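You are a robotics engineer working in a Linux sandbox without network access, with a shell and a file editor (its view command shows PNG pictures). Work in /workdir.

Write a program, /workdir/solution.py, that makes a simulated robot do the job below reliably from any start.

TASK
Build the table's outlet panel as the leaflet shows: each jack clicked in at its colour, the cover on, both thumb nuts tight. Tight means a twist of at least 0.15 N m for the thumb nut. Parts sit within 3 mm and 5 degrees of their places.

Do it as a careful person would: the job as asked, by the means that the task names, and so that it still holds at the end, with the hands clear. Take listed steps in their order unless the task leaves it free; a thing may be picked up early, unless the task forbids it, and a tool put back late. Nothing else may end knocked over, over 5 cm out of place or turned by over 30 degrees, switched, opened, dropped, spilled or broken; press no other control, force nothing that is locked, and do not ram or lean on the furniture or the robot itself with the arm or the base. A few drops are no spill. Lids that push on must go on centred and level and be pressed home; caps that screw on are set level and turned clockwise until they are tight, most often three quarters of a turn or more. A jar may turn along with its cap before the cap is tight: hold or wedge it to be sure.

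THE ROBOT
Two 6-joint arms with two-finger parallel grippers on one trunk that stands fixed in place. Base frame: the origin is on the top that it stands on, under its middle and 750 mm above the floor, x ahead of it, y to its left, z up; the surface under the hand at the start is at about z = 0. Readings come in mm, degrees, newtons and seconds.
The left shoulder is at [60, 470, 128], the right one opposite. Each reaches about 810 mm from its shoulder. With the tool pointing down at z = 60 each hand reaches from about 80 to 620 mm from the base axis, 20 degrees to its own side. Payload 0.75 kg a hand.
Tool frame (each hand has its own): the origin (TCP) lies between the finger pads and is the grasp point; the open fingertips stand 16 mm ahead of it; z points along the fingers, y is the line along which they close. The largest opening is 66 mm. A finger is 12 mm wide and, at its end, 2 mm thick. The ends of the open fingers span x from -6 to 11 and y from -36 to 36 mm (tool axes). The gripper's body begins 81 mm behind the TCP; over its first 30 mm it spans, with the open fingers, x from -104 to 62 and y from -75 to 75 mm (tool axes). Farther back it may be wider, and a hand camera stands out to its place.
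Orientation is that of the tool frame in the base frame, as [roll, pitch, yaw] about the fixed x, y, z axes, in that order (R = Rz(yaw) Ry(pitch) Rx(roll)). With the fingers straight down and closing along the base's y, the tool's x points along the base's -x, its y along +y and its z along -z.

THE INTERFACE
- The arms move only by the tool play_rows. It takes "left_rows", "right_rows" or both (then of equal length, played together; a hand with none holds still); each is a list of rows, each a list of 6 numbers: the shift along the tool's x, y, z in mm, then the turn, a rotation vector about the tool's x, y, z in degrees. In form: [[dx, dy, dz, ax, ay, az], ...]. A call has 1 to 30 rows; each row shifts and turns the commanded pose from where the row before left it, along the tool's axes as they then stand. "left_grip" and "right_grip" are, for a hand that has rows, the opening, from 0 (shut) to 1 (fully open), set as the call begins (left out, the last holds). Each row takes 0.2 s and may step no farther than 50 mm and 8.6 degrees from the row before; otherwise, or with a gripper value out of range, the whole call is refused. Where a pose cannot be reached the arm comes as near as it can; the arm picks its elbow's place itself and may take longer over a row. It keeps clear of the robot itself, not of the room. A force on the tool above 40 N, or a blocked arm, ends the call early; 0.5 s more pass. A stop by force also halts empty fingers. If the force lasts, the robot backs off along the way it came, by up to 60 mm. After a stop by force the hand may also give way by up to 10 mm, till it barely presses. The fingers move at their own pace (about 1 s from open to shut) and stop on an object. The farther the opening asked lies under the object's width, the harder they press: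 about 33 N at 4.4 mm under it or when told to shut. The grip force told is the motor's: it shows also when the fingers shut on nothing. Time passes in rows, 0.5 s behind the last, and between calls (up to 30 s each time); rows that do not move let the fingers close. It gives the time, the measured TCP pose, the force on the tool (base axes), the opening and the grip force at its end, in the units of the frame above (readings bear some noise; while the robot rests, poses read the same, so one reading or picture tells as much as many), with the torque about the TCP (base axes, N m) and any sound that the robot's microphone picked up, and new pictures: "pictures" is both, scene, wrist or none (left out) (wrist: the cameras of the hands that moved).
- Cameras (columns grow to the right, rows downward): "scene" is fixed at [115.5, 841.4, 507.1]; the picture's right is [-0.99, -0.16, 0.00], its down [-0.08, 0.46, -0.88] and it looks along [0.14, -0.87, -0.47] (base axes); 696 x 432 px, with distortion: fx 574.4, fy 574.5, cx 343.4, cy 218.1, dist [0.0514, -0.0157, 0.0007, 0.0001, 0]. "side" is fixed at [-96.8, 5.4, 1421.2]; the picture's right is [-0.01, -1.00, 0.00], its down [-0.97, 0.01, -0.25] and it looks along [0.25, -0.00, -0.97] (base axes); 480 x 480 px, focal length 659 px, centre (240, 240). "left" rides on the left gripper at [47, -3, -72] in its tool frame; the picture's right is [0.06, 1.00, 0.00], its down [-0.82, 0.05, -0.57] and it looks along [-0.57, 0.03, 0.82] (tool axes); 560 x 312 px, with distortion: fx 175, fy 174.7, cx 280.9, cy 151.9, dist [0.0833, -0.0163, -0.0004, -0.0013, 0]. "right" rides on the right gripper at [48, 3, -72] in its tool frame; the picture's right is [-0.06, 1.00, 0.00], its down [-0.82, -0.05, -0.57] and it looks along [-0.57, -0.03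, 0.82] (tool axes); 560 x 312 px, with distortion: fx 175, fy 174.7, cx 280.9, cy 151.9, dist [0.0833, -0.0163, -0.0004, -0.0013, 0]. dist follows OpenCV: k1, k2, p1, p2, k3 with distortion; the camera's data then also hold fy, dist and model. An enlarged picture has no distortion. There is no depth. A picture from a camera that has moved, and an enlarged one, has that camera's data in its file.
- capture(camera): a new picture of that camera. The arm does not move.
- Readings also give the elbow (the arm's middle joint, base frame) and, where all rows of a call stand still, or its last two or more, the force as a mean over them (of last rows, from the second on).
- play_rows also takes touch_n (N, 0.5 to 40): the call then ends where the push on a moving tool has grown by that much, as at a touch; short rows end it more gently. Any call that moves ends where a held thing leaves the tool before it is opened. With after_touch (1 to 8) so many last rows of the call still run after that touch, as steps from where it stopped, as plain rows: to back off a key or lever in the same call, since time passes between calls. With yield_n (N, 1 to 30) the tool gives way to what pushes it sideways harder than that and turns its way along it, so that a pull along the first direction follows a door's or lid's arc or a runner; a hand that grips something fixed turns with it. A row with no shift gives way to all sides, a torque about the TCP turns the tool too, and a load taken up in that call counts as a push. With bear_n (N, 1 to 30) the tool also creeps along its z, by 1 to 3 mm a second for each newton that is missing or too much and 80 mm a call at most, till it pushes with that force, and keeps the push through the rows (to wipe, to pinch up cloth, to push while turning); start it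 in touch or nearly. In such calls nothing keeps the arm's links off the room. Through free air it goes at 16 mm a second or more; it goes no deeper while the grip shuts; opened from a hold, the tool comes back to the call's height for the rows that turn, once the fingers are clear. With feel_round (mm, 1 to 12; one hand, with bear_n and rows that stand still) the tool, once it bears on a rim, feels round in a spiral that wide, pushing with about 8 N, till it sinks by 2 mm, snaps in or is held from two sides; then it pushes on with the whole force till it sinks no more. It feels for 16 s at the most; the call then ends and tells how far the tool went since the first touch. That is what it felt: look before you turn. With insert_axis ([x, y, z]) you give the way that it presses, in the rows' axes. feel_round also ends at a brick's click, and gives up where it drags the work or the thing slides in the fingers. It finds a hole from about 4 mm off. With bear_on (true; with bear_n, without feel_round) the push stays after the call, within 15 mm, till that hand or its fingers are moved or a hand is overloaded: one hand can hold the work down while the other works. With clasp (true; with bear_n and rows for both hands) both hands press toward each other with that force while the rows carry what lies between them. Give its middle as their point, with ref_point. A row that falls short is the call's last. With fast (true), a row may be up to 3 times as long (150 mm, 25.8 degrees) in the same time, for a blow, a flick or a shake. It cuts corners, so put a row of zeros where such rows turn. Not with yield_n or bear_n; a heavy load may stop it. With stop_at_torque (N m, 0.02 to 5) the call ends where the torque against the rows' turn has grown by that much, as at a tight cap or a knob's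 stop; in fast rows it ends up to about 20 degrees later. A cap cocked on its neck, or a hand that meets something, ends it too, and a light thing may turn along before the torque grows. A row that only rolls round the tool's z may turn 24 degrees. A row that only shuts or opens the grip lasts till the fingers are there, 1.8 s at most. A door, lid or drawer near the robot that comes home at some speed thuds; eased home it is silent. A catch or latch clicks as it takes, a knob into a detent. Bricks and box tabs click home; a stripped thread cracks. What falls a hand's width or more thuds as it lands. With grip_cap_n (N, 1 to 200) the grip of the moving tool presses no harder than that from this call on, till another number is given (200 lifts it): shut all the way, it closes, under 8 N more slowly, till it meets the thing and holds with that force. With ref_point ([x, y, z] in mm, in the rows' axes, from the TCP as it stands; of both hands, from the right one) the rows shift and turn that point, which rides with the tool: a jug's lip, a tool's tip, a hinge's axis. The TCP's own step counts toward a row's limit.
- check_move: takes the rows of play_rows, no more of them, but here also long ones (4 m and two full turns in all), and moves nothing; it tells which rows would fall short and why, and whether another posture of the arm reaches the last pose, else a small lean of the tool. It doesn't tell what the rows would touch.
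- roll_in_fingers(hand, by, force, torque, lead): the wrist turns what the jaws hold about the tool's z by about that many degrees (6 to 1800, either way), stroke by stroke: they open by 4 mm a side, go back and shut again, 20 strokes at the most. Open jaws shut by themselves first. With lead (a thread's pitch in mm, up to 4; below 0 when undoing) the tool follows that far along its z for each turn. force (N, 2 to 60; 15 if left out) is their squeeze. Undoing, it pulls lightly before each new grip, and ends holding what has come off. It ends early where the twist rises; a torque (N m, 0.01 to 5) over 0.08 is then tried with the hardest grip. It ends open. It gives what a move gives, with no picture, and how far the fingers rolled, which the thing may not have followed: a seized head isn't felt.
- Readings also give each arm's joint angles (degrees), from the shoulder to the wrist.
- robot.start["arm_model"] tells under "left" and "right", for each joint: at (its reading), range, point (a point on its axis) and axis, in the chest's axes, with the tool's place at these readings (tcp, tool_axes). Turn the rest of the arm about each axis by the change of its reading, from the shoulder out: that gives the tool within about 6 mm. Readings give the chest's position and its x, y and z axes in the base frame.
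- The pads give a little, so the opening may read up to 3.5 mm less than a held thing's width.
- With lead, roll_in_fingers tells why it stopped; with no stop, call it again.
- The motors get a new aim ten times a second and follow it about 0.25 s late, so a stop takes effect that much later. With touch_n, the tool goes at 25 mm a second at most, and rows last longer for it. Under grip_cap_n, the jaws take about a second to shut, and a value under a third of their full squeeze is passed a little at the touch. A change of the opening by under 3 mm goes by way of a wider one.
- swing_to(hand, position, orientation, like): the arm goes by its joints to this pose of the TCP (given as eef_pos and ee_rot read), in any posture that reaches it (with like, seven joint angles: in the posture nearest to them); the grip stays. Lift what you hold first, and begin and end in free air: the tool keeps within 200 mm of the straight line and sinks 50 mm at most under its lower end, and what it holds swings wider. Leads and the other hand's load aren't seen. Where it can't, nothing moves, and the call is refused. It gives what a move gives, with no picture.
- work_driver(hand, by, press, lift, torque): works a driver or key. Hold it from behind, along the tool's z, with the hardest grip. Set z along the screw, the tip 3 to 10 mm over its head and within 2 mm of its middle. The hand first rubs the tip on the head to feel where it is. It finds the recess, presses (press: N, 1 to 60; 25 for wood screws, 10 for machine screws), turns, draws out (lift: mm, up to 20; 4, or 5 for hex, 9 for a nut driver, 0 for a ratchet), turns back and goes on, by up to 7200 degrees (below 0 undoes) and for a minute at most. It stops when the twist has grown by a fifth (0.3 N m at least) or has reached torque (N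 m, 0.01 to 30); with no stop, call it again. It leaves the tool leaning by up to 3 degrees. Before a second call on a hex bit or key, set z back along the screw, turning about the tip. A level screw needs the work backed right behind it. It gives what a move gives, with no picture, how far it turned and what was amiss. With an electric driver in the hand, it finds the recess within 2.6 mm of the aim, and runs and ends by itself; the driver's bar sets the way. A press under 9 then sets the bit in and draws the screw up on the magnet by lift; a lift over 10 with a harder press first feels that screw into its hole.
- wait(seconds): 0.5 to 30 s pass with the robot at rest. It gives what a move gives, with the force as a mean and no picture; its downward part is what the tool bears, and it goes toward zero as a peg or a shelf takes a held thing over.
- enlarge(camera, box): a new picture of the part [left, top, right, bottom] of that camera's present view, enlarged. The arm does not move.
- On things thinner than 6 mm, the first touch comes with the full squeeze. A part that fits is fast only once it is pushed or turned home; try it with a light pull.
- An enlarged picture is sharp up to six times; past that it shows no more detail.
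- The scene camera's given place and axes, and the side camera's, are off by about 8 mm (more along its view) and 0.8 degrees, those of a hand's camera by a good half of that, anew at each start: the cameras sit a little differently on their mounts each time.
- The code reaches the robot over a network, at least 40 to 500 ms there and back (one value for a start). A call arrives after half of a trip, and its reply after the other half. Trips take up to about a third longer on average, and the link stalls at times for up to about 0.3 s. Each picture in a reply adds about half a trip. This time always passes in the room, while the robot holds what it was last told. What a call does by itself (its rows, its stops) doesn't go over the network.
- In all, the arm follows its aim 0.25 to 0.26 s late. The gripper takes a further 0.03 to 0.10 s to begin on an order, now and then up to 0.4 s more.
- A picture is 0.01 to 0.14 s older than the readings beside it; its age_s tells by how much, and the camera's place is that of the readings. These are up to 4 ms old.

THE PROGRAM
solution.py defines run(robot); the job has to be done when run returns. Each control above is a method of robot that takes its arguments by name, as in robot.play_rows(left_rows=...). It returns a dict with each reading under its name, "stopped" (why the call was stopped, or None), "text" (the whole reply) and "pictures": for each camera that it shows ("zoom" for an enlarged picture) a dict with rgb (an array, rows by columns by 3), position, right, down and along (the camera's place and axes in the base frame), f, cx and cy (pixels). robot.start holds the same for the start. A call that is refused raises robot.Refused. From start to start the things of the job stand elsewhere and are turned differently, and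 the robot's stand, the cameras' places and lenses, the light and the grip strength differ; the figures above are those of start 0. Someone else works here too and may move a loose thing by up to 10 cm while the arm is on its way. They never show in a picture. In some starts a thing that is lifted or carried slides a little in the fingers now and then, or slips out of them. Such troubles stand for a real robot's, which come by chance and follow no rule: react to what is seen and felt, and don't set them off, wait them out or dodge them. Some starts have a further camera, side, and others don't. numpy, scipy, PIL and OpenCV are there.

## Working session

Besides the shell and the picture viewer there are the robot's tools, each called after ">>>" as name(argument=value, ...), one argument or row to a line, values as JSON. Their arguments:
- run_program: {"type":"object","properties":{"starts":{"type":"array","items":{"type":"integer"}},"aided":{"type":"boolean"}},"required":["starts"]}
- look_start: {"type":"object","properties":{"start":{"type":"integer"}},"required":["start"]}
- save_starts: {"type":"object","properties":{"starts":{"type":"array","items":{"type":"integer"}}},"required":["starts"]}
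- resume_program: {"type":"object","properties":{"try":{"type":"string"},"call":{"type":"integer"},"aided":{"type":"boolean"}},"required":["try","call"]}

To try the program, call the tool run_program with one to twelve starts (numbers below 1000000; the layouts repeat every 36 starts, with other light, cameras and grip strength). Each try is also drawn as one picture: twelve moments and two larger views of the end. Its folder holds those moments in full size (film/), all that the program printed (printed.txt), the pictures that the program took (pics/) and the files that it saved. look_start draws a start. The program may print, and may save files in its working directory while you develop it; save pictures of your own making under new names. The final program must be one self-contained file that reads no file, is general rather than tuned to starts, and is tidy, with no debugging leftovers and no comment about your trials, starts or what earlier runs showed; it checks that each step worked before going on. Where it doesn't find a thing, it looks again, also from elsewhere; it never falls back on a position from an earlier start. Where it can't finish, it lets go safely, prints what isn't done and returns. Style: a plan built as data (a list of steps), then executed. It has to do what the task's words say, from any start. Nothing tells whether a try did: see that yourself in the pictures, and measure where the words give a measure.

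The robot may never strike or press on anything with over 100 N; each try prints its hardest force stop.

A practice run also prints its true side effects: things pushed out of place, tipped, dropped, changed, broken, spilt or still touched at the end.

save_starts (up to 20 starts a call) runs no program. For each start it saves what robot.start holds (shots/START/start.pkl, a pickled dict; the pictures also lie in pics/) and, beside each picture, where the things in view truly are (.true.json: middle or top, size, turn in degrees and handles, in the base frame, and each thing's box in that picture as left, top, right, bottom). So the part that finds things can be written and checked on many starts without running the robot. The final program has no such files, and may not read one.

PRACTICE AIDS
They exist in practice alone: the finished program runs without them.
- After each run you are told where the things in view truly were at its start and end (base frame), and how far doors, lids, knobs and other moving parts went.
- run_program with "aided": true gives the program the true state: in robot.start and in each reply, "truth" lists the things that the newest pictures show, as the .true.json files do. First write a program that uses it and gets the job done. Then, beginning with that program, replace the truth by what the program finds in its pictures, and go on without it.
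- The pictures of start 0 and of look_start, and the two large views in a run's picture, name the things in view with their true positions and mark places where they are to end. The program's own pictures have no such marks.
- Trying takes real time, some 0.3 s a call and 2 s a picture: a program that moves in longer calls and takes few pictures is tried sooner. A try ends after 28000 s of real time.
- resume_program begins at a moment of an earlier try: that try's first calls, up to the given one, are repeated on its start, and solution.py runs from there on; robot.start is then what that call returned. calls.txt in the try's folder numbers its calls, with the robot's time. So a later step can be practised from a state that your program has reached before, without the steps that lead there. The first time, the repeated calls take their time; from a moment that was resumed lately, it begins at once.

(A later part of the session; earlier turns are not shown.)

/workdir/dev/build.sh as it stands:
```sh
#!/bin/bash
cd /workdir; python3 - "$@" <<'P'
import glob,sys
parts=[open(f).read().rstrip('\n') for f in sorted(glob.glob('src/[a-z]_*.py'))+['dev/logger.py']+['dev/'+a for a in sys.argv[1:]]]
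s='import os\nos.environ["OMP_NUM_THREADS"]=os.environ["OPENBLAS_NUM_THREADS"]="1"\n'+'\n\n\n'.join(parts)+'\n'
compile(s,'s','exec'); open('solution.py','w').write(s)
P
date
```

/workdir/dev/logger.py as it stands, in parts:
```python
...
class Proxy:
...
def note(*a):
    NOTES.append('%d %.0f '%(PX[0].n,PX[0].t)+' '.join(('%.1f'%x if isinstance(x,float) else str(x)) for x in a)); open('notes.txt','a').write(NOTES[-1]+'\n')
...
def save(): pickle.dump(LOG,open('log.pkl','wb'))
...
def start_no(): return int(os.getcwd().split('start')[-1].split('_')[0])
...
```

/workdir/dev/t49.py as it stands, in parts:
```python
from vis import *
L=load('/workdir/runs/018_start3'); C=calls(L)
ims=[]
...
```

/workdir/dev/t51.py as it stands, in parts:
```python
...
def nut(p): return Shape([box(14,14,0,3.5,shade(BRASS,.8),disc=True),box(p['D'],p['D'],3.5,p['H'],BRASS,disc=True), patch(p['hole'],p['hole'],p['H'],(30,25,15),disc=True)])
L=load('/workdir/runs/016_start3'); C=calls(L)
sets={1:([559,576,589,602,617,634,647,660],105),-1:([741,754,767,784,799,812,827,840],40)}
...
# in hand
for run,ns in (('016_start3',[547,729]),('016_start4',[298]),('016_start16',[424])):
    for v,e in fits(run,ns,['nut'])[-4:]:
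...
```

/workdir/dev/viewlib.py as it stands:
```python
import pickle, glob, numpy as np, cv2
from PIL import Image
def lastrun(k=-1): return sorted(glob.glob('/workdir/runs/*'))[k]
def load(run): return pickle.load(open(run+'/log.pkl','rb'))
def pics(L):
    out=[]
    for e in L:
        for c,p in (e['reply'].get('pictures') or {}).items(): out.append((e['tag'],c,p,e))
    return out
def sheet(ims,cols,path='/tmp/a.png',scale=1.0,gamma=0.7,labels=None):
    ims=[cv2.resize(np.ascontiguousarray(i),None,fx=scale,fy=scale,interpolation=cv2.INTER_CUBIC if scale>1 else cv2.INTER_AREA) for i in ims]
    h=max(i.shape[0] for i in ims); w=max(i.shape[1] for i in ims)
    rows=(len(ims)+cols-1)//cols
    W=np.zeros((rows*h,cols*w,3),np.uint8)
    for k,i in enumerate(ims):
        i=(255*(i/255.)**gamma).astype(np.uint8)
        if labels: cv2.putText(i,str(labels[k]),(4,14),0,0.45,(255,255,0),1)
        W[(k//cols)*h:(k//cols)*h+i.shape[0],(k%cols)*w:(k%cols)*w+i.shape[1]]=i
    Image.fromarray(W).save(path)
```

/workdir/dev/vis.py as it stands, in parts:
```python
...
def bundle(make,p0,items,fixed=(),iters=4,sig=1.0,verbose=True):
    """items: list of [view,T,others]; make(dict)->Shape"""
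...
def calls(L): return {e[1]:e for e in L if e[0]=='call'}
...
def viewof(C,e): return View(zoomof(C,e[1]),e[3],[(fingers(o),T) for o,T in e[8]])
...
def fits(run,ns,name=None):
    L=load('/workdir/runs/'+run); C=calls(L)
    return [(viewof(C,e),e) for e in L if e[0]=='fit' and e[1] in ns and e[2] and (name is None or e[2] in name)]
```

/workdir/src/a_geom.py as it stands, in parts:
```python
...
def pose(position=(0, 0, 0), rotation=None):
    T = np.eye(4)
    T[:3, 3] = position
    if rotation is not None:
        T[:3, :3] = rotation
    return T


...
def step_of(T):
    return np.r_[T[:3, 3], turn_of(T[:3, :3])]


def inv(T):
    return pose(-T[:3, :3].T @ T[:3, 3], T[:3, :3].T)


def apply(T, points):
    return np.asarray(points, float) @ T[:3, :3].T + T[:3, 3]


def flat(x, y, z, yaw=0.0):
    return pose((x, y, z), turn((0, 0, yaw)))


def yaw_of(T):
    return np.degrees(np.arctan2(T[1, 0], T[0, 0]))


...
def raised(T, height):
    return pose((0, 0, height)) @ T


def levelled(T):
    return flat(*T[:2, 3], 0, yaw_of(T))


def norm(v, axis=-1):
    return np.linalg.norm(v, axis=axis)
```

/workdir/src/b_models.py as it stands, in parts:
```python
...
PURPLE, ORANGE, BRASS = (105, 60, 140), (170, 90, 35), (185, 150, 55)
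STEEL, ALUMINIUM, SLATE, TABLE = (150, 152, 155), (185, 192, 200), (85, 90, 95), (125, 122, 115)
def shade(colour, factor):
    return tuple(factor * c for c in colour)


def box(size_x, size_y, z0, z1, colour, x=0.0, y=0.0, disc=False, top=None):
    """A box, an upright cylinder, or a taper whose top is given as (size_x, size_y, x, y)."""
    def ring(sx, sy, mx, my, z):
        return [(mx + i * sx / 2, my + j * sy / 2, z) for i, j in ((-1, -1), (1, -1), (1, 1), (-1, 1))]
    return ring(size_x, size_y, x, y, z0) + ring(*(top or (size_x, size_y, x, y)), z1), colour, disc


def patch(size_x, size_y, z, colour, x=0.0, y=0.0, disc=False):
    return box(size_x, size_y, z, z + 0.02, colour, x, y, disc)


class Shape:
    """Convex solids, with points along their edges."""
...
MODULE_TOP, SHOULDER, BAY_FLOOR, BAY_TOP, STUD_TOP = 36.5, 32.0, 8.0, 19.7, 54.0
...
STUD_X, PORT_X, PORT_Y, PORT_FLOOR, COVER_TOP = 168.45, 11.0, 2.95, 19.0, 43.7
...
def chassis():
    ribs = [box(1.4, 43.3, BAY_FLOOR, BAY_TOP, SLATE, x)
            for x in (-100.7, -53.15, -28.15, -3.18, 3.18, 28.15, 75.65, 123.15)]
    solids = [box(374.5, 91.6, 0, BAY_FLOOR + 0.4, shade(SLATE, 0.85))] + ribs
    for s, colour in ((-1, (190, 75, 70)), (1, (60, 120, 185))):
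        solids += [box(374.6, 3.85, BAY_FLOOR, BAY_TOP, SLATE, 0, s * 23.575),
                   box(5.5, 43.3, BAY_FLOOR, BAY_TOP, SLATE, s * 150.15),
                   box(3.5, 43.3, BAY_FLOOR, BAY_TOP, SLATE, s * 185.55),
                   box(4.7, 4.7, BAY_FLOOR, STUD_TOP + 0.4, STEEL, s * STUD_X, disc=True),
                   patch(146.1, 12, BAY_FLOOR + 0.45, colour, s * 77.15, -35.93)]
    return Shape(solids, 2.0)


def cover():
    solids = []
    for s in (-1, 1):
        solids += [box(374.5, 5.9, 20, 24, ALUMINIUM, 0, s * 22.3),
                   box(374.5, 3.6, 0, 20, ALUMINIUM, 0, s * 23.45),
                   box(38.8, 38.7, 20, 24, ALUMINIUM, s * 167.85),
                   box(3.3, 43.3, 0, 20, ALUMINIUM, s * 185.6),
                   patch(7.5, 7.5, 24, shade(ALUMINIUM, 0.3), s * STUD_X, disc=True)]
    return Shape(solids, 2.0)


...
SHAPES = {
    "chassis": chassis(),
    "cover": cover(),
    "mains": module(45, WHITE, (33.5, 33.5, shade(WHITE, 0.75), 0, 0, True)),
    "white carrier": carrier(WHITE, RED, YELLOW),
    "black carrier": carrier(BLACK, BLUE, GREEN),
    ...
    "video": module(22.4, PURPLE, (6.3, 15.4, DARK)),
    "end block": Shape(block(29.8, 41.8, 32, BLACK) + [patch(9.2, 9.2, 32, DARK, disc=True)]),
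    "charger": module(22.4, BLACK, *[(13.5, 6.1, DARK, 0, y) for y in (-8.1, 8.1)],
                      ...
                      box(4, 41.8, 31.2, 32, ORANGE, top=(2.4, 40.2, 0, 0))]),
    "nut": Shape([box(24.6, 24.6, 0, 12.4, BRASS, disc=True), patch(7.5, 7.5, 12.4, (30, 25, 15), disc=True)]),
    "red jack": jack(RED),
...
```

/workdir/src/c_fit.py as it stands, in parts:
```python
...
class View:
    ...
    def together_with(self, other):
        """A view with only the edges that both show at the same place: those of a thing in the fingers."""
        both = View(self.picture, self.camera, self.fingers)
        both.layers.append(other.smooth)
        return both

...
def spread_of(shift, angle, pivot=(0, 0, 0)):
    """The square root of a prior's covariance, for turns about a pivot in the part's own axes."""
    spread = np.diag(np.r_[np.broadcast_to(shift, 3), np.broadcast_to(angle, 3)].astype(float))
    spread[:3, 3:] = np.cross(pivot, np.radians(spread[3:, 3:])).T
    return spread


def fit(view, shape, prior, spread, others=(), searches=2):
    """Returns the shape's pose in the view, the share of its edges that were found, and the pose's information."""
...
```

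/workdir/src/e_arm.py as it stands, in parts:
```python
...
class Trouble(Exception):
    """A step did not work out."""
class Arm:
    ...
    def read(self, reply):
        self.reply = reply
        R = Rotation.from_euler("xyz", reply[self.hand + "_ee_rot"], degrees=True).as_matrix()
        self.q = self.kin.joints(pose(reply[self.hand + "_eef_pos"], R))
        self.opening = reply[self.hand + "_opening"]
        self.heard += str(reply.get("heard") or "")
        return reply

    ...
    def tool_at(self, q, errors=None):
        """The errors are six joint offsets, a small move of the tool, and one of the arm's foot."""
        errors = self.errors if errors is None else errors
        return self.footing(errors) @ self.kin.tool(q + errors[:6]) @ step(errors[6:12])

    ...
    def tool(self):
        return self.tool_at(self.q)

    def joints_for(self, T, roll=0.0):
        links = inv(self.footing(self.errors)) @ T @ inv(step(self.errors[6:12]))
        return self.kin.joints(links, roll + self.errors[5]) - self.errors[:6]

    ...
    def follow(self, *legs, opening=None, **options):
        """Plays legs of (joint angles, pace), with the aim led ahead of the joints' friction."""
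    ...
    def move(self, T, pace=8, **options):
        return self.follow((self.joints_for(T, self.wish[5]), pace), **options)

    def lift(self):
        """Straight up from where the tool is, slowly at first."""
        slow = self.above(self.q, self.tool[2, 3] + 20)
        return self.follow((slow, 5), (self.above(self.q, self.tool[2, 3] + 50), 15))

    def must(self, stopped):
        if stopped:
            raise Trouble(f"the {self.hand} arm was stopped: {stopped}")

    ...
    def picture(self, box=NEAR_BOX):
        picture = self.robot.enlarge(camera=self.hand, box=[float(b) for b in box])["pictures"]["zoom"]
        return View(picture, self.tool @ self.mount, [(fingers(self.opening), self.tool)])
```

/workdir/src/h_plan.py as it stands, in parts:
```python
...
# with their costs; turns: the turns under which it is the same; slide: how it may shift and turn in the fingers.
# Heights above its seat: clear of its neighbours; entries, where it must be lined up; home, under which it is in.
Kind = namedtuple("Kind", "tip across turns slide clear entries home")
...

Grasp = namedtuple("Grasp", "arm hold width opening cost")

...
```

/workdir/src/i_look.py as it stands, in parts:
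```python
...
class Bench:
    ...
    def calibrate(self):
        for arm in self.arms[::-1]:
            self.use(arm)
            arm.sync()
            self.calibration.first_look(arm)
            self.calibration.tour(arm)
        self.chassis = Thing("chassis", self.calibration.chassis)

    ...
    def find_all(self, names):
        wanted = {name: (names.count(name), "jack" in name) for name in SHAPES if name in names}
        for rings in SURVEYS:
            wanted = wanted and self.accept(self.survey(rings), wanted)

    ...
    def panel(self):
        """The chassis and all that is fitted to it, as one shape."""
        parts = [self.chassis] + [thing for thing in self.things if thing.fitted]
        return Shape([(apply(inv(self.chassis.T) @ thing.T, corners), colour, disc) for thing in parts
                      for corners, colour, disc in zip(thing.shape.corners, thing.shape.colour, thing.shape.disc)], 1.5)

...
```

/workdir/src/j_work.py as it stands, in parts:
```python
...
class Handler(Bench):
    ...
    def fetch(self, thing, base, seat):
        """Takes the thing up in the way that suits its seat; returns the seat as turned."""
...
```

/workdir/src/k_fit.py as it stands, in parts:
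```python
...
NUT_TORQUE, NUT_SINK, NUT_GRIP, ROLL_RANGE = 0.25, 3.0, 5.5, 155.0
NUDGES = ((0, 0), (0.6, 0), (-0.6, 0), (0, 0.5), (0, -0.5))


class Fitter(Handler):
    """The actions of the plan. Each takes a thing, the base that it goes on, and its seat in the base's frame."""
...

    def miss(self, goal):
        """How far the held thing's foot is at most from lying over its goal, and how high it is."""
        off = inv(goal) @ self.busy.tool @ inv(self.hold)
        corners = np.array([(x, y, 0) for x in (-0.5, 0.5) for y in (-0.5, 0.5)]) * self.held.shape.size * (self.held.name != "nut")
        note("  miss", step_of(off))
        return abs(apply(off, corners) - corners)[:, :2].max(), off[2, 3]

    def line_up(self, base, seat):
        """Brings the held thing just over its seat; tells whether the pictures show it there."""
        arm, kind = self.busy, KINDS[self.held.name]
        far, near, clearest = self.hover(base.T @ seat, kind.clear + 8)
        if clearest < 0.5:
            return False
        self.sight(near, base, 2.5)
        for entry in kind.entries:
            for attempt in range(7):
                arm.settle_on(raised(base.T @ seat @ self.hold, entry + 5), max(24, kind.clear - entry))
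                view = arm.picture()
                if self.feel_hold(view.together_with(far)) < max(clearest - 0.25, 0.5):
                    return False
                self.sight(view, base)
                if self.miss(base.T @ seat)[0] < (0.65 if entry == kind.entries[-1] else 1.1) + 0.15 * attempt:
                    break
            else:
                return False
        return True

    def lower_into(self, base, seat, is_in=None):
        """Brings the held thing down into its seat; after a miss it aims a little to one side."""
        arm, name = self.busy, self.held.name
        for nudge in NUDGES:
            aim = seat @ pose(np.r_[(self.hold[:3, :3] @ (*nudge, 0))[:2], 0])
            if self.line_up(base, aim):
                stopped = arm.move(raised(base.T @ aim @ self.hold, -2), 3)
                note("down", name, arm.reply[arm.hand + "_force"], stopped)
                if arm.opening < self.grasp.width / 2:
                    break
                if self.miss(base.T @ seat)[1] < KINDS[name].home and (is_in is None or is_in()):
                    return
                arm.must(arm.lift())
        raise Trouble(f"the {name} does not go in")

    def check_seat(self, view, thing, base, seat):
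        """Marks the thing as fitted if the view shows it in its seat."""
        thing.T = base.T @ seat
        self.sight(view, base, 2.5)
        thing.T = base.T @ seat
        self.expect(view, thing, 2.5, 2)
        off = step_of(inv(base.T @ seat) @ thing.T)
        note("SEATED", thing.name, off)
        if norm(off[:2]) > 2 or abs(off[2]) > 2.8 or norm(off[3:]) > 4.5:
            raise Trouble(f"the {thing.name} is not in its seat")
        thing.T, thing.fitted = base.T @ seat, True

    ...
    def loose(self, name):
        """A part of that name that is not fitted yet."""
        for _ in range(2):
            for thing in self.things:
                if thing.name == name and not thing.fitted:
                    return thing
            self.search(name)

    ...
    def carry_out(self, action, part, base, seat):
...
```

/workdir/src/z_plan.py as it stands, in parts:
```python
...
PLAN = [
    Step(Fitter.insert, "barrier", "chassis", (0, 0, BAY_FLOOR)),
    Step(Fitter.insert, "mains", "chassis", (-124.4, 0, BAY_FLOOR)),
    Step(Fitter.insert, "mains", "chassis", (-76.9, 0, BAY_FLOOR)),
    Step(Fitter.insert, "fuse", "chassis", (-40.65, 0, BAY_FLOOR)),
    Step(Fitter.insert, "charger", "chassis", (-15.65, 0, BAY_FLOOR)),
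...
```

```bash
cd /workdir; python3 - <<'E'
import re
p='src/b_models.py'; s=open(p).read()
s=s.replace('''    "nut": Shape([box(24.6, 24.6, 0, 12.4, BRASS, disc=True), patch(7.5, 7.5, 12.4, (30, 25, 15), disc=True)]),''',
'''    "nut": Shape([box(14, 14, 0, 3.5, shade(BRASS, 0.8), disc=True), box(24, 24, 3.5, 14.2, BRASS, disc=True),
                  patch(7.3, 7.3, 14.2, (30, 25, 15), disc=True)]),''')
s=s.replace('''                   box(4.7, 4.7, BAY_FLOOR, STUD_TOP + 0.4, STEEL, s * STUD_X, disc=True),
''','''                   box(5.8, 5.8, BAY_FLOOR, STUD_TOP - 0.6, STEEL, s * STUD_X, disc=True),
                   patch(4.4, 4.4, STUD_TOP, ALUMINIUM, s * STUD_X, disc=True),
''')
s=s.replace('patch(7.5, 7.5, 24, shade(ALUMINIUM, 0.3)','patch(8, 8, 24, shade(ALUMINIUM, 0.3)')
open(p,'w').write(s)
E
cd dev; cat > t52.py <<'E'
from vis import *
def ch(p):
    ribs = [box(1.4, 43.3, BAY_FLOOR, BAY_TOP, SLATE, x) for x in (-100.7, -53.15, -28.15, -3.18, 3.18, 28.15, 75.65, 123.15)]
    solids = [box(p['L'], 91.6, 0, BAY_FLOOR + 0.4, shade(SLATE, 0.85))] + ribs
    for s, colour in ((-1, (190, 75, 70)), (1, (60, 120, 185))):
        solids += [box(374.6, 3.85, BAY_FLOOR, BAY_TOP, SLATE, 0, s * 23.575),
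                   box(p['w1'], 43.3, BAY_FLOOR, BAY_TOP, SLATE, s * p['x1']),
                   box(p['w2'], 43.3, BAY_FLOOR, BAY_TOP, SLATE, s * p['x2']),
                   box(p['D'], p['D'], BAY_FLOOR, p['h'], STEEL, s * p['X'], disc=True),
                   patch(p['d'], p['d'], p['top'], ALUMINIUM, s * p['X'], disc=True),
                   patch(146.1, 12, BAY_FLOOR + 0.45, colour, s * 77.15, -35.93)]
    return Shape(solids, 1.0)
for run in ('016_start3','016_start4','016_start16','018_start3'):
    L=load('/workdir/runs/'+run); C=calls(L); items=[]
    for k,e in enumerate(L):
        if e[0]=='fit' and e[2]=='chassis' and L[k-1][0]=='fit' and L[k-1][2]=='end block' and L[k-1][1]==e[1] and e[5][1]>.8:
            items.append([viewof(C,e),e[5][0],[(SHAPES[n],T) for n,T in e[7] if n],1.0])
    items=items[::max(1,len(items)//14)]
    print(run,len(items),end=' ')
    bundle(ch,dict(L=374.5,w1=5.5,x1=150.15,w2=3.5,x2=185.55,D=5.8,h=53.4,d=4.4,top=54.,X=168.45),items,iters=4,sig=.7)
E
python3 t52.py
```

```text
016_start3 17 rms 0.34 L=373.86(0.11) w1=5.43(0.02) x1=150.03(0.03) w2=3.25(0.06) x2=185.69(0.06) D=6.04(0.08) h=53.40(0.70) d=4.40(0.70) top=54.00(0.70) X=168.98(0.09)
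016_start4 18 rms 0.23 L=374.81(0.23) w1=5.38(0.06) x1=150.13(0.06) w2=3.50(0.70) x2=185.55(0.70) D=5.86(0.36) h=53.40(0.70) d=4.40(0.70) top=54.00(0.70) X=168.91(0.28)
016_start16 19 rms 0.32 L=375.03(0.05) w1=5.40(0.05) x1=150.00(0.08) w2=3.26(0.02) x2=185.71(0.03) D=5.83(0.11) h=53.40(0.70) d=4.40(0.70) top=54.00(0.70) X=168.37(0.09)
018_start3 15 rms 0.34 L=373.99(0.22) w1=5.38(0.02) x1=150.13(0.03) w2=3.50(0.70) x2=185.55(0.70) D=6.09(0.04) h=53.00(0.12) d=4.18(0.03) top=54.61(0.11) X=169.03(0.11)
```

```bash
cd /workdir; python3 - <<'E'
p='src/b_models.py'; s=open(p).read()
s=s.replace('box(5.8, 5.8, BAY_FLOOR, STUD_TOP - 0.6,','box(6, 6, BAY_FLOOR, STUD_TOP - 0.8,').replace('patch(4.4, 4.4, STUD_TOP, ALU','patch(4.2, 4.2, STUD_TOP + 0.2, ALU')
s=s.replace('box(5.5, 43.3, BAY_FLOOR, BAY_TOP, SLATE, s * 150.15)','box(5.4, 43.3, BAY_FLOOR, BAY_TOP, SLATE, s * 150.1)').replace('box(3.5, 43.3, BAY_FLOOR, BAY_TOP, SLATE, s * 185.55)','box(3.3, 43.3, BAY_FLOOR, BAY_TOP, SLATE, s * 185.65)')
open(p,'w').write(s)
p='src/h_plan.py'; s=open(p).read()
a=s.index('# Heights above its seat'); b=s.index('Grasp = namedtuple')
s=s[:a]+'''# Heights above its seat: clear of its neighbours; entries, where it must be lined up; gates, just under
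# the rims on which it may catch; home, under which it is in.
Kind = namedtuple("Kind", "tip across turns slide clear entries gates home")
MODULE = Kind(17, {1: 0}, (0, 180), (3, 0.3, 3, 0.4, 5, 0.4), 40, (12,), (4,), 4)
JACK = MODULE._replace(tip=21.5, across={1: 0, 0: 5}, clear=20, entries=(18,), gates=(10,), home=10)
KINDS = dict.fromkeys(("mains", "fuse", "charger", "video", "blank"), MODULE) | {
    "white carrier": MODULE._replace(turns=(0,)), "black carrier": MODULE._replace(turns=(0,)),
    "barrier": MODULE._replace(across={0: 0, 1: 25}, clear=16), "end block": MODULE._replace(clear=48, entries=(46, 12)),
    "red jack": JACK, "yellow jack": JACK, "blue jack": JACK, "green jack": JACK,
    "cover": Kind(8, {1: 0}, (0, 180), (3, 0.3, 1, 0.3, 2, 0.4), 36, (22,), (13, 7), 4),
    "nut": Kind(3, {1: 0}, (0, 120, 240), (2.5, 0.3, 0.6, 0.2, 0.2, 0.2), 5, (3,), (), 1.5)}

'''+s[b:]
open(p,'w').write(s)
p='src/k_fit.py'; s=open(p).read()
s=s.replace('NUDGES = ((0, 0), (0.6, 0), (-0.6, 0), (0, 0.5), (0, -0.5))\n','''NUDGES = np.array(list(product(np.linspace(-2, 2, 21), repeat=2)))


def bell(offsets, width):
    return np.exp(-0.5 * norm(offsets / width) ** 2)
''')
a=s.index('    def miss(self'); b=s.index('    def line_up')
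s=s[:a]+'''    def offset(self, goal):
        """The held thing's pose in the frame of its goal."""
        return inv(goal) @ self.busy.tool @ inv(self.hold)

    def miss(self, goal):
        """How far the held thing's foot is at most from lying over its goal."""
        corners = np.array([(x, y, 0) for x in (-0.5, 0.5) for y in (-0.5, 0.5)]) * self.held.shape.size * (self.held.name != "nut")
        note("  miss", step_of(self.offset(goal)))
        return abs(apply(self.offset(goal), corners) - corners)[:, :2].max()

'''+s[b:]
s=s.replace("self.miss(base.T @ seat)[0] <","self.miss(base.T @ seat) <")
a=s.index('    def lower_into'); b=s.index('    def check_seat')
s=s[:a]+'''    def sinks(self, goal):
        """Lowers the held thing gate by gate, so that it never bears hard on a rim; tells whether it got home."""
        arm, kind = self.busy, KINDS[self.held.name]
        for aim, limit in [(gate, gate + 3.5) for gate in kind.gates] + [(-2, kind.home)]:
            arm.move(raised(goal @ self.hold, aim), 3)
            if arm.opening < self.grasp.width / 2:
                raise Trouble(f"the {self.held.name} left the fingers")
            if self.offset(goal)[2, 3] > limit:
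                return False
        return True

    def lower_into(self, base, seat, is_in=None):
        """Brings the held thing down into its seat; after a miss it aims where the way in most likely is."""
        arm, name = self.busy, self.held.name
        odds, blind = bell(NUDGES @ levelled(self.hold)[:2, :2], (0.8, 0.5)), 0
        for _ in range(9):
            aim = seat @ pose((*NUDGES[(bell(NUDGES[:, None] - NUDGES, 0.5) @ odds).argmax()], 0))
            if self.line_up(base, aim):
                home = self.sinks(base.T @ aim)
                note("down", name, step_of(self.offset(base.T @ seat)), arm.reply[arm.hand + "_force"], home)
                odds *= 1 - 0.9 * bell(NUDGES - self.offset(base.T @ seat)[:2, 3], 0.5)
                if home and (is_in is None or is_in()):
                    return
                arm.must(arm.lift())
            elif (blind := blind + 1) == 3:
                break
        raise Trouble(f"the {name} does not go in")

'''+s[b:]
open(p,'w').write(s)
E
cat > dev/e13.py <<'E'
def run(robot):
    robot=Proxy(robot); t0=time.time(); s=start_no()
    b=Fitter(robot)
    try:
        b.calibrate(); b.find_all([p.part for p in PLAN[13:]])
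        for i in (13,14,15): b.carry_out(*PLAN[i])
        thing=b.loose('nut'); base=b.chassis; seat=flat(STUD_X,0,COVER_TOP)
        start=b.fetch(thing,base,raised(seat,STUD_TOP-COVER_TOP-NUT_SINK)); arm=b.busy
        start = start @ flat(0, 0, 0, arm.joints_for(base.T @ start @ b.hold)[5] + ROLL_RANGE)
        def look(tag):
            v=arm.picture(); o=step_of(b.offset(base.T@start))[:3]
            P,f,_=fit(v,b.panel(),base.T,spread_of((1.5,1.5,3),(.3,.7,.3),apply(inv(base.T),arm.tool[:3,3])),[(thing.shape,arm.tool@inv(b.hold))],searches=3)
            N,g,_=fit(v.together_with(v),thing.shape,arm.tool@inv(b.hold),spread_of((1.5,.5,3),.3),searches=3)
            note('RES  ',tag,'joints',o,'panel %.2f'%f,step_of(inv(base.T@start)@P@start)[:3],'nut %.2f'%g,step_of(b.hold@inv(arm.tool)@N)[:3],'rel',(inv(P@start)@N)[:3,3],arm.reply[arm.hand+'_force'],arm.heard)
        for err in [(0,0),(1.2,0),(-1.2,0),(0,1.2),(0,-1.2),(2.2,0),(-2.2,0),(0,2.2),(0,0)]:
            aim=start@pose((*(levelled(b.hold)[:2,:2]@err),0))
            ok=b.line_up(base,aim); arm.heard=''
            note('RES',err,ok,step_of(b.offset(base.T@start))[:3],'heading',yaw_of(b.hold))
            if not ok: break
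            home=b.sinks(base.T@aim); look('down')
            if b.offset(base.T@start)[2,3]<2.2:
                w=arm.wish.copy()
                arm.follow((np.r_[w[:5],w[5]+200],40)); look('twist')
                arm.follow((arm.joints_for(raised(arm.tool_at(arm.wish),9),arm.wish[5]),3)); look('pull')
                arm.follow((arm.joints_for(raised(arm.tool_at(arm.wish),-6),arm.wish[5]),3))
                arm.follow((np.r_[arm.wish[:5],-168],40))
                arm.follow((arm.joints_for(raised(arm.tool_at(arm.wish),7),arm.wish[5]),3)); look('free')
            arm.lift()
    except Exception: print(traceback.format_exc()[-300:]); note('FAIL',traceback.format_exc()[-1500:])
    print('t',robot.t,round(time.time()-t0),round(time.process_time()))
    save()
E
dev/build.sh e13.py
```

```text
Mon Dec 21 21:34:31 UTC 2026
```

>>> run_program(
  starts=[4,16],
)

```text
start 4: the program ran to its end; ended at 1240 s after 592 calls; force stops 0; side effects: outlet nut is still touched; picture: runs/019_start4/film.png
truly, at the start (base frame, mm): outlet chassis middle [346.0, -70.0, 27.0], turned -90.0 degrees; mains module middle [506.0, 157.0, 18.0], turned -87.0 degrees; jack carrier middle [391.0, 182.0, 23.0], turned 51.0 degrees; video module middle [468.0, 36.0, 18.0], turned 123.0 degrees; jack carrier middle [419.0, 329.0, 23.0], turned -174.0 degrees; fuse module middle [313.0, 289.0, 23.0], turned -94.0 degrees; mains module middle [92.0, 201.0, 18.0], turned -128.0 degrees; blank module middle [259.0, 218.0, 23.0], turned -79.0 degrees; charger module middle [166.0, 194.0, 18.0], turned 26.0 degrees; barrier middle [250.0, 180.0, 21.0], turned -90.0 degrees; end block middle [504.0, -459.0, 16.0], turned 107.0 degrees; end block middle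 [402.0, -522.0, 16.0], turned -86.0 degrees; outlet cover middle [186.0, -70.0, 12.0], turned -111.0 degrees; data jack middle [221.0, -428.0, 18.0], turned -165.0 degrees; data jack middle [160.0, -345.0, 13.0], turned -75.0 degrees; data jack middle [271.0, -548.0, 13.0], turned 118.0 degrees
truly, at the end (base frame, mm): outlet chassis middle [334.0, -87.0, 27.0], turned -88.0 degrees; mains module middle [506.0, 157.0, 18.0], turned -87.0 degrees; jack carrier middle [391.0, 182.0, 23.0], turned 51.0 degrees; video module middle [468.0, 36.0, 18.0], turned 123.0 degrees; jack carrier middle [419.0, 329.0, 23.0], turned -174.0 degrees; fuse module middle [313.0, 289.0, 23.0], turned -94.0 degrees; mains module middle [92.0, 201.0, 18.0], turned -128.0 degrees; blank module middle [259.0, 218.0, 23.0], turned -79.0 degrees; charger module middle [166.0, 194.0, 18.0], turned 26.0 degrees; barrier middle [250.0, 180.0, 21.0], turned -90.0 degrees; end block middle [341.0, -254.0, 24.0], turned -88.0 degrees; end block middle [328.0, 81.0, 24.0], turned -88.0 degrees; outlet cover middle [334.0, -88.0, 31.0], turned 92.0 degrees; data jack middle [221.0, -428.0, 18.0], turned -165.0 degrees; data jack middle [160.0, -345.0, 13.0], turned -75.0 degrees; data jack middle [271.0, -548.0, 13.0], turned 118.0 degrees
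Trying again: the end block does not go in.
t 1240.2 1247 164

start 16: the program ran to its end; ended at 853 s after 514 calls; force stops 0; side effects: outlet nut is still touched; picture: runs/019_start16/film.png
truly, at the start (base frame, mm): outlet chassis middle [397.0, -25.0, 27.0], turned -90.0 degrees; mains module middle [181.0, 243.0, 18.0], turned 147.0 degrees; jack carrier middle [421.0, 240.0, 23.0], turned -150.0 degrees; video module middle [521.0, -11.0, 18.0], turned 178.0 degrees; jack carrier middle [408.0, 376.0, 23.0], turned 6.0 degrees; fuse module middle [542.0, 287.0, 18.0], turned 90.0 degrees; mains module middle [486.0, 116.0, 18.0], turned -98.0 degrees; blank module middle [159.0, 336.0, 18.0], turned 155.0 degrees; charger module middle [290.0, 385.0, 23.0], turned 111.0 degrees; barrier middle [300.0, 230.0, 21.0], turned -90.0 degrees; end block middle [231.0, -462.0, 16.0], turned -46.0 degrees; end block middle [482.0, -133.0, 16.0], turned -173.0 degrees; outlet cover middle [227.0, -21.0, 12.0], turned 84.0 degrees; data jack middle [243.0, -346.0, 13.0], turned -104.0 degrees; data jack middle [358.0, -319.0, 18.0], turned -84.0 degrees; data jack middle [157.0, -314.0, 13.0], turned -70.0 degrees
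truly, at the end (base frame, mm): outlet chassis middle [391.0, -26.0, 27.0], turned -92.0 degrees; mains module middle [181.0, 243.0, 18.0], turned 147.0 degrees; jack carrier middle [421.0, 240.0, 23.0], turned -150.0 degrees; video module middle [521.0, -11.0, 18.0], turned 178.0 degrees; jack carrier middle [408.0, 376.0, 23.0], turned 6.0 degrees; fuse module middle [542.0, 287.0, 18.0], turned 90.0 degrees; mains module middle [486.0, 116.0, 18.0], turned -98.0 degrees; blank module middle [159.0, 336.0, 18.0], turned 155.0 degrees; charger module middle [290.0, 385.0, 23.0], turned 111.0 degrees; barrier middle [300.0, 230.0, 21.0], turned -90.0 degrees; end block middle [397.0, 142.0, 24.0], turned -92.0 degrees; end block middle [386.0, -194.0, 24.0], turned 88.0 degrees; outlet cover middle [391.0, -26.0, 31.0], turned -92.0 degrees; data jack middle [243.0, -346.0, 13.0], turned -104.0 degrees; data jack middle [358.0, -319.0, 18.0], turned -84.0 degrees; data jack middle [157.0, -314.0, 13.0], turned -70.0 degrees
Trying again: the end block is not where it was expected.
t 853.1 966 170
```

```bash
cd /workdir; for s in 4 16; do grep -E "RES|down|SEATED|TROUBLE|level|shut.* 24" runs/019_start$s/notes.txt | cut -c1-175; done
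```

```text
155 318 down end block [-0.6  0.1  0.3  0.1  0.2  0.1] [1.5, 1.3, 10.4] True
159 324 SEATED end block [-0.6  0.1  0.7 -0.  -0.1  0. ]
190 393 down end block [ 1.2  0.6  9.9 -0.  -0.3 -0.1] [-0.7, -2.5, 8.7] False
255 519 TROUBLE the end block does not go in
317 649 down end block [ 0.9  1.4  9.2  0.4 -0.2 -0.1] [3.1, -5.1, 13.6] False
346 705 down end block [ 0.7  0.4  0.9  0.1 -0.  -0.3] [2.8, -3.2, 12.2] True
350 711 SEATED end block [ 0.2 -0.2  0.6  0.   0.5 -0.1]
388 788 down cover [ 0.9  0.2  0.4  0.2  0.3 -0.1] [3.7, 4.8, 8.5] True
392 794 SEATED cover [ 0.  -0.1  1.3  0.5 -0.   0.2]
399 811 level 6.4 6.3 [-3.1, -0.8, 22.8]
404 820 shut 23.2 24.0 [-0.9 -0.3  1.9 -0.1 -0.1 -0.1]
415 843 RES (0, 0) True [ 0.1 -0.7  6.7] heading -150.0
417 846 RES   down joints [ 0.4 -1.  -0.8] panel 0.74 [-0.1  0.3  0.4] nut 0.72 [-0.1  0.   0.8] rel [ 0.5 -1.2 -0.4] [2.3, 1.2, 5.2] 
419 854 RES   twist joints [ 1.5  0.1 -2.3] panel 0.92 [ 1.  -0.2 -1.3] nut 0.81 [-0.2 -0.1  1.4] rel [0.8 0.4 0.4] [4.1, 3.2, 3.0] 
421 857 RES   pull joints [3.1 2.4 4.4] panel 0.93 [ 0.9 -0.4 -1.4] nut 0.81 [-0.1 -0.   1.2] rel [2.2 2.8 7. ] [1.5, 1.1, -7.7] 
425 869 RES   free joints [-0.7  1.6  5. ] panel 0.71 [ 0.6 -0.  -0.7] nut 0.73 [-0.2 -0.1  1.8] rel [-1.5  1.5  7.5] [1.0, 0.9, -8.4] 
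436 889 RES (1.2, 0) True [-1.4 -0.4  8.3] heading -150.0
438 892 RES   down joints [-3.2 -1.4  1.4] panel 0.81 [-0.1 -0.1 -0. ] nut 0.84 [-0.1 -0.1  0.7] rel [-3.2 -1.4  2.1] [5.5, 1.9, 11.8] 
440 900 RES   twist joints [-4.2  1.6  0.8] panel 0.94 [ 0.1  0.2 -2.2] nut 0.79 [0.4 0.1 1.1] rel [-4.7  1.4  4.1] [-0.2, -1.8, 9.5] 
442 903 RES   pull joints [-0.6  3.7  3.3] panel 0.94 [ 0.3 -0.  -2.3] nut 0.83 [0.3 0.  1.2] rel [-1.2  3.6  6.9] [1.5, 1.2, -8.2] 
446 915 RES   free joints [-2.3  0.5  5.1] panel 0.71 [-0.2 -0.5 -1.2] nut 0.81 [0.3 0.  1.4] rel [-1.8  1.1  7.7] [-0.1, -0.5, -8.3] 
457 936 RES (-1.2, 0) True [0.7 0.9 9.1] heading -150.0
459 939 RES   down joints [0.2 0.9 1. ] panel 0.76 [0.2 0.3 0. ] nut 0.79 [-0.7 -0.2  1.3] rel [-0.7  0.4  2.3] [4.0, 3.0, 14.1] 
461 947 RES   twist joints [ 1.1 -0.1 -1.1] panel 0.92 [ 1.1 -0.6 -1.2] nut 0.84 [-0.6  0.1  1.3] rel [0.5 0.2 1.4] [3.6, 2.9, 3.4] 
463 950 RES   pull joints [2.3 3.6 3.6] panel 0.92 [ 1.1 -0.3 -1.7] nut 0.86 [-1.4 -0.1  2.2] rel [2.4 3.5 7.5] [-0.1, 0.8, -8.9] 
467 962 RES   free joints [0.7 3.  5.8] panel 0.78 [ 0.5  0.2 -1. ] nut 0.70 [-1.2 -0.1  1.9] rel [-0.9  2.4  8.7] [0.2, -0.5, -7.7] 
480 987 RES (0, 1.2) True [ 1.4 -0.8  7.4] heading -150.0
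482 990 RES   down joints [ 0.2 -1.5  1.1] panel 0.77 [-0.3 -0.2  0.5] nut 0.82 [-0.8 -0.2  1.5] rel [-0.4 -1.5  2.1] [0.6, 0.8, 11.5] 
484 998 RES   twist joints [ 0.6 -0.3 -3.8] panel 0.88 [ 0.2 -0.  -1.6] nut 0.86 [0.6 0.4 0.7] rel [-0.4 -0.5 -1.4] [7.8, 4.2, 5.7] 
486 1001 RES   pull joints [ 5.1  1.7 -1.8] panel 0.91 [ 4.4  2.1 -0.3] nut 0.79 [0.1 0.1 1.3] rel [ 0.6 -0.6 -0.2] [1.9, 2.5, -17.8] 
490 1013 RES   free joints [ 1.3 -0.4  4.8] panel 0.78 [3.  0.5 0.4] nut 0.79 [1.1 0.4 0.6] rel [-0.8 -0.1  5. ] [-0.6, 0.9, -8.6] 
501 1034 RES (0, -1.2) True [-0.8  0.9  8. ] heading -150.0
503 1037 RES   down joints [-1.4  1.4  0.7] panel 0.78 [ 0.2 -0.1 -0.1] nut 0.88 [-0. -0.  0.] rel [-1.6  1.4  0.8] [1.3, -1.1, 10.7] 
505 1045 RES   twist joints [-5.3  1.2  0.1] panel 0.92 [ 1.  -0.1 -2.5] nut 0.86 [-0.2 -0.1  0.7] rel [-6.1  1.3  3.3] [0.0, -0.8, 13.1] 
507 1048 RES   pull joints [-3.3  3.5  4.2] panel 0.93 [ 1.2  0.1 -2.9] nut 0.82 [-0.8 -0.3  1.4] rel [-3.6  3.2  8.6] [1.2, -0.4, -8.6] 
511 1060 RES   free joints [-0.1  3.5  5. ] panel 0.74 [ 0.6 -0.2 -1.5] nut 0.76 [-0.5 -0.3  1.4] rel [-1.1  3.3  7.8] [-0.6, 0.7, -8.7] 
524 1085 RES (2.2, 0) True [-1.1 -1.8  8.4] heading -150.0
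526 1088 RES   down joints [-2.6 -0.7  0.3] panel 0.82 [-0.1  0.1 -0. ] nut 0.76 [-0.1 -0.1  0.1] rel [-2.6 -1.   0.4] [-0.1, 0.7, 9.4] 
528 1096 RES   twist joints [-7.5  0.4  0.2] panel 0.90 [ 1.   0.2 -2.2] nut 0.80 [-0.8 -0.2  1.3] rel [-7.7  0.2  3.8] [-1.9, -2.4, 9.7] 
530 1099 RES   pull joints [-5.4  1.7  4.2] panel 0.88 [ 1.4  0.5 -3.5] nut 0.83 [-0.5 -0.1  1. ] rel [-6.4  1.   8.8] [0.3, -0.6, -8.2] 
534 1111 RES   free joints [-2.1  1.4  4.1] panel 0.74 [ 0.5 -0.6 -0.6] nut 0.75 [-0.  -0.1  0.5] rel [-2.6  2.   5.3] [0.1, 0.9, -8.3] 
543 1127 RES (-2.2, 0) True [2.4 1.6 7.8] heading -150.0
545 1130 RES   down joints [ 1.8 -0.  -0.1] panel 0.77 [-0.2 -0.5  2.3] nut 0.78 [-0.1 -0.1  0.3] rel [ 2.   0.4 -2.1] [0.8, 1.7, 9.8] 
547 1138 RES   twist joints [-0.4  0.2 -4.6] panel 0.91 [ 1.2  0.4 -2.1] nut 0.80 [-0.5  0.   0.5] rel [-1.1 -0.3 -2. ] [2.0, 2.1, 3.6] 
549 1142 RES   pull joints [ 3.1  1.7 -3.3] panel 0.93 [ 4.2  2.2 -1.8] nut 0.82 [-0.6 -0.1  0.5] rel [-0.5 -0.6 -1.1] [0.1, 3.7, -16.9] 
553 1154 RES   free joints [1.7 2.  3.8] panel 0.76 [ 2.9  0.9 -0.1] nut 0.86 [-2.  -0.6  2.5] rel [-3.1  0.   6.3] [-0.4, -0.2, -8.2] 
562 1170 RES (0, 2.2) True [ 1.2 -2.2  9.7] heading -150.0
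564 1173 RES   down joints [ 0.5 -0.5  0.1] panel 0.77 [ 0.3 -0.5  0.3] nut 0.82 [-0.4 -0.2  0.4] rel [-0.1 -0.2  0.2] [3.1, 1.4, 10.9] 
566 1181 RES   twist joints [-4.9  0.3 -0.4] panel 0.90 [ 0.8  0.2 -2.6] nut 0.81 [-0.4 -0.3  1.5] rel [-5.2  0.1  3.8] [-1.1, -2.7, 8.8] 
568 1184 RES   pull joints [-2.1  1.3  2.7] panel 0.90 [ 0.6  0.7 -3. ] nut 0.88 [-0.5 -0.4  1.6] rel [-2.1  0.6  7.3] [0.5, 0.3, -9.0] 
572 1195 RES   free joints [1.  2.4 5.4] panel 0.76 [ 0.5 -0.4 -1.1] nut 0.72 [-0.  -0.3  1.1] rel [0.5 2.6 7.6] [-0.4, 0.9, -8.5] 
581 1211 RES (0, 0) True [-0.2 -0.6  7.3] heading -150.0
583 1214 RES   down joints [ 0.2 -0.2 -0.3] panel 0.78 [ 0.  -0.4  0.3] nut 0.80 [-0.4 -0.3  0.7] rel [-0.2  0.   0.2] [2.2, 2.4, 11.3] 
585 1222 RES   twist joints [-4.4  1.1 -0.5] panel 0.89 [ 1.   0.4 -2.3] nut 0.85 [-0.7 -0.2  1.6] rel [-4.6  0.6  3.4] [0.7, -1.0, 10.4] 
587 1225 RES   pull joints [-2.9  3.1  3.7] panel 0.90 [ 0.6  0.9 -3.4] nut 0.88 [-0.7 -0.2  1.6] rel [-2.8  2.   8.7] [0.6, -0.3, -7.6] 
591 1236 RES   free joints [0.9 0.8 4.3] panel 0.82 [ 0.9 -0.7 -1.8] nut 0.78 [-0.3 -0.2  1.1] rel [-0.3  1.2  7.2] [-0.2, 0.4, -7.8] 
148 237 down end block [-0.7  1.2  9.2  0.   0.2 -0.1] [-2.3, -0.5, 18.2] False
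167 264 down end block [ 0.2  0.5  0.4  0.   0.3 -0. ] [1.0, 1.9, 13.1] True
171 270 SEATED end block [-0.7  0.2  0.3 -0.   0.   0.1]
196 320 TROUBLE the end block is not where it was expected
230 374 down end block [-0.2  0.8  8.8  0.5 -0.1  0.7] [2.3, -3.7, 12.2] False
246 395 down end block [-0.5  1.3  9.2  0.3 -0.   0.2] [5.1, -7.1, 14.8] False
267 425 down end block [ 0.8  0.3  0.3  0.3 -0.1  0.2] [-1.5, 0.3, 9.7] True
271 429 SEATED end block [ 0.3  0.5  0.6 -0.   0.  -0.2]
301 481 down cover [ 0.2  0.   1.2  0.1 -0.2 -0.2] [-1.1, -0.9, 3.8] True
305 486 SEATED cover [ 0.  -0.3  1.6 -0.  -0.2 -0.3]
312 497 level 7.2 4.9 [2.4, 1.0, 16.9]
319 506 shut 23.8 24.0 [ 0.8  0.8  0.8  0.1  0.2 -0. ]
327 523 RES (0, 0) True [-0.6 -0.1  7.6] heading -30.0
329 526 RES   down joints [ 0.4  0.1 -0.3] panel 0.84 [0.4 0.5 0.5] nut 0.79 [ 0.4 -0.1  0.8] rel [ 0.4 -0.5  0. ] [-0.5, 0.6, 11.2] 
331 533 RES   twist joints [ 0.2 -0.1 -1.4] panel 0.86 [-0.2  0.3  0.3] nut 0.75 [-0.3  0.4 -0.3] rel [ 0.5 -0.8 -2.1] [-2.5, -1.7, 9.2] 
333 535 RES   pull joints [-1.   1.5  0.3] panel 0.81 [-1.4  1.6  1.3] nut 0.79 [ 0.4 -0.1  0.8] rel [ 0.   0.2 -0.3] [-3.3, -1.0, -13.9] 
337 546 RES   free joints [-0.5  0.2  3.2] panel 0.80 [-1.1  1.9 -0.1] nut 0.80 [0.4 0.1 1.5] rel [ 0.9 -1.5  4.8] [1.2, 1.0, -7.6] 
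348 561 RES (1.2, 0) True [ 1.2 -0.4  7.8] heading -30.0
350 563 RES   down joints [-0.3 -0.2 -2.1] panel 0.84 [ 0.1 -0.1 -0.3] nut 0.82 [0.4 0.  1. ] rel [-0.1  0.  -0.8] [-0.8, 0.2, 10.0] 
352 571 RES   twist joints [ 0.3 -0.3 -2.9] panel 0.86 [-0.2  0.4 -0.3] nut 0.83 [ 0.8 -0.4  1.9] rel [-0.2 -0.1 -0.7] [-8.3, -5.5, 2.7] 
354 574 RES   pull joints [-0.1  1.   1.8] panel 0.83 [-0.7  1.2  3.3] nut 0.84 [ 0.6 -0.3  1.5] rel [0.1 0.3 0.1] [-3.6, -0.4, -13.5] 
358 584 RES   free joints [ 0.1 -1.7  6.7] panel 0.80 [ 0.2  0.3 -0.1] nut 0.79 [-0.5  0.3  0.5] rel [-0.7 -1.8  7.2] [1.4, 0.7, -6.3] 
373 606 RES (-1.2, 0) True [-0.8  1.2  6.5] heading -30.0
375 609 RES   down joints [-0.5  0.7  0.2] panel 0.82 [0.5 0.1 0.7] nut 0.82 [ 0.5 -0.3  0.6] rel [-0.5  0.4  0.2] [3.3, 1.6, 9.7] 
377 616 RES   twist joints [ 0.7 -1.4 -4.8] panel 0.84 [-0.2  0.5 -1.7] nut 0.76 [ 0.9 -0.5  1. ] rel [ 0.2 -1.1 -2.1] [1.0, 2.3, 1.2] 
379 618 RES   pull joints [-1.   0.  -1.5] panel 0.84 [-2.   1.6  1. ] nut 0.77 [ 0.9 -0.4  0.9] rel [ 0.3 -0.8 -1.6] [0.7, 1.9, -15.2] 
383 628 RES   free joints [-2.6  0.1  5.8] panel 0.78 [-1.   1.5 -1.4] nut 0.82 [ 0.3 -0.4  0.4] rel [-1.2 -1.7  7.6] [1.1, 0.9, -6.8] 
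394 643 RES (0, 1.2) True [1.2 1.3 8.6] heading -30.0
396 645 RES   down joints [ 0.8 -0.5  0.9] panel 0.81 [ 0.  -0.   0.1] nut 0.84 [ 1.4 -0.7  2.3] rel [ 2.2 -1.1  3.1] [2.5, 2.0, 9.6] 
398 652 RES   twist joints [ 3.7 -7.6  0.1] panel 0.85 [-0.7  0.6 -1. ] nut 0.79 [ 1.  -0.2  2. ] rel [ 3.6 -7.6  2.9] [1.8, -0.3, 9.5] 
400 654 RES   pull joints [ 4.7 -4.4  5.4] panel 0.86 [-0.5  0.5 -1.3] nut 0.86 [ 1.6 -0.8  3.1] rel [ 4.3 -3.7  9.7] [5.5, 4.8, -6.0] 
404 664 RES   free joints [-0.1 -1.   6.2] panel 0.81 [ 0.3  0.1 -0.4] nut 0.74 [ 1.3 -0.1  2.1] rel [ 0.9 -0.9  8.7] [0.9, 1.6, -7.6] 
415 678 RES (0, -1.2) True [-1.  -0.7  9.6] heading -30.0
417 680 RES   down joints [-0.6 -0.  -2.2] panel 0.79 [-0.3 -0.4 -0.2] nut 0.69 [ 0.5 -0.2  1. ] rel [ 0.2  0.1 -0.9] [0.7, 0.6, 3.9] 
419 688 RES   twist joints [-0.3 -1.  -5. ] panel 0.82 [-0.6  0.5 -1.4] nut 0.78 [ 0.5 -0.5  2.1] rel [-0.1 -0.8 -1.5] [2.4, 2.3, 4.8] 
421 690 RES   pull joints [-2.1  0.6 -2.8] panel 0.75 [-0.7  1.7 -6.9] nut 0.76 [ 0.5 -0.5  1.9] rel [-1.4 -0.4  6. ] [0.0, 2.6, -16.1] 
425 700 RES   free joints [-0.7  0.2  4.3] panel 0.80 [-1.8  1.7 -1.3] nut 0.87 [ 0.1 -0.6  1.5] rel [ 1.3 -2.   7.2] [1.7, 1.6, -8.4] 
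436 714 RES (2.2, 0) True [ 2.3 -1.2  6.7] heading -30.0
438 716 RES   down joints [ 2.2 -1.3  0.4] panel 0.79 [-0.1 -0.1 -0.5] nut 0.80 [ 1.2 -0.5  1.6] rel [ 3.5 -1.8  2.5] [1.9, 2.4, 10.9] 
440 723 RES   twist joints [ 4.6 -6.   0.1] panel 0.81 [-0.7  0.7 -1.5] nut 0.81 [ 0.8 -0.   1.5] rel [ 4.8 -6.4  2.9] [-1.8, -3.1, 6.2] 
442 725 RES   pull joints [ 3.1 -4.   4.2] panel 0.83 [-0.6  0.8 -1.9] nut 0.76 [ 1.4 -0.6  2.6] rel [ 3.  -3.9  8.5] [1.3, 0.7, -8.6] 
446 735 RES   free joints [-0.5 -1.7  5.5] panel 0.79 [-0.   0.1 -1.8] nut 0.78 [ 1.6 -0.3  2.4] rel [ 1.1 -1.5  9.8] [1.5, 0.4, -7.9] 
461 756 RES (-2.2, 0) True [-2.5  1.2  8.5] heading -30.0
463 758 RES   down joints [-1.8  0.4 -1.3] panel 0.80 [ 0.  -0.2  0.6] nut 0.79 [ 1.4 -0.5  2.5] rel [-0.4  0.   0.7] [0.4, 1.5, 4.4] 
465 765 RES   twist joints [-0.3 -0.8 -4.7] panel 0.86 [-1.2  0.6 -1.7] nut 0.72 [ 1.4 -0.7  2.5] rel [-0.  -0.3 -0.5] [-0.3, -0.2, 0.6] 
467 768 RES   pull joints [-2.2  1.3 -0.7] panel 0.64 [-1.   2.4 -6.4] nut 0.91 [ 0.9 -0.2  1.5] rel [-1.8 -0.5  7.3] [-0.3, 0.7, -15.3] 
471 778 RES   free joints [-3.   0.5  6.7] panel 0.78 [-2.2  1.8 -1.2] nut 0.73 [ 1.2 -0.5  1.4] rel [ 0.5 -1.5  9.3] [0.9, 1.2, -7.6] 
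480 789 RES (0, 2.2) True [0.9 1.6 9.5] heading -30.0
482 791 RES   down joints [1.5 1.  1.3] panel 0.81 [-0.1 -0.3 -0.2] nut 0.73 [ 0.6 -0.3  1.2] rel [2.1 1.1 2.7] [0.0, 1.1, 10.0] 
484 798 RES   twist joints [ 3.4 -3.6  1.1] panel 0.81 [-1.   0.5 -1.4] nut 0.75 [ 0.7 -0.4  2.1] rel [ 4.1 -3.5  4.5] [-2.2, -3.8, 8.2] 
486 800 RES   pull joints [ 1.6 -1.3  4.9] panel 0.84 [-0.8  0.6 -1.8] nut 0.72 [-0.1  0.1  0.9] rel [ 2.7 -2.2  7.5] [1.9, 0.6, -8.2] 
490 810 RES   free joints [0.8 1.9 4.6] panel 0.77 [-0.2  0.2 -1.6] nut 0.88 [ 0.7 -0.2  2.2] rel [1.7 1.8 8.4] [0.7, 0.7, -6.6] 
503 829 RES (0, 0) True [ 0.  -0.5  7.3] heading -30.0
505 831 RES   down joints [-0.3 -0.2 -2.1] panel 0.80 [ 0.4 -0.1  0. ] nut 0.87 [ 0.8 -0.4  1.9] rel [ 0.1 -0.6 -0.2] [0.4, 1.2, 4.1] 
507 838 RES   twist joints [ 0.  -0.7 -4.5] panel 0.82 [-0.4  0.6 -2. ] nut 0.82 [0.2 0.  0.5] rel [ 0.2 -1.2 -2. ] [-7.0, -4.2, -2.2] 
509 840 RES   pull joints [-3.1  1.5 -3.5] panel 0.74 [-2.5  2.6 -4.9] nut 0.82 [ 0.4 -0.   0.6] rel [-0.8 -1.   2. ] [3.5, 5.7, -16.7] 
513 850 RES   free joints [-1.9 -2.2  5.1] panel 0.77 [-2.7  2.4 -1.7] nut 0.77 [-0.6 -0.  -0.2] rel [ 0.2 -4.7  6.6] [1.2, 0.8, -6.9] 
```

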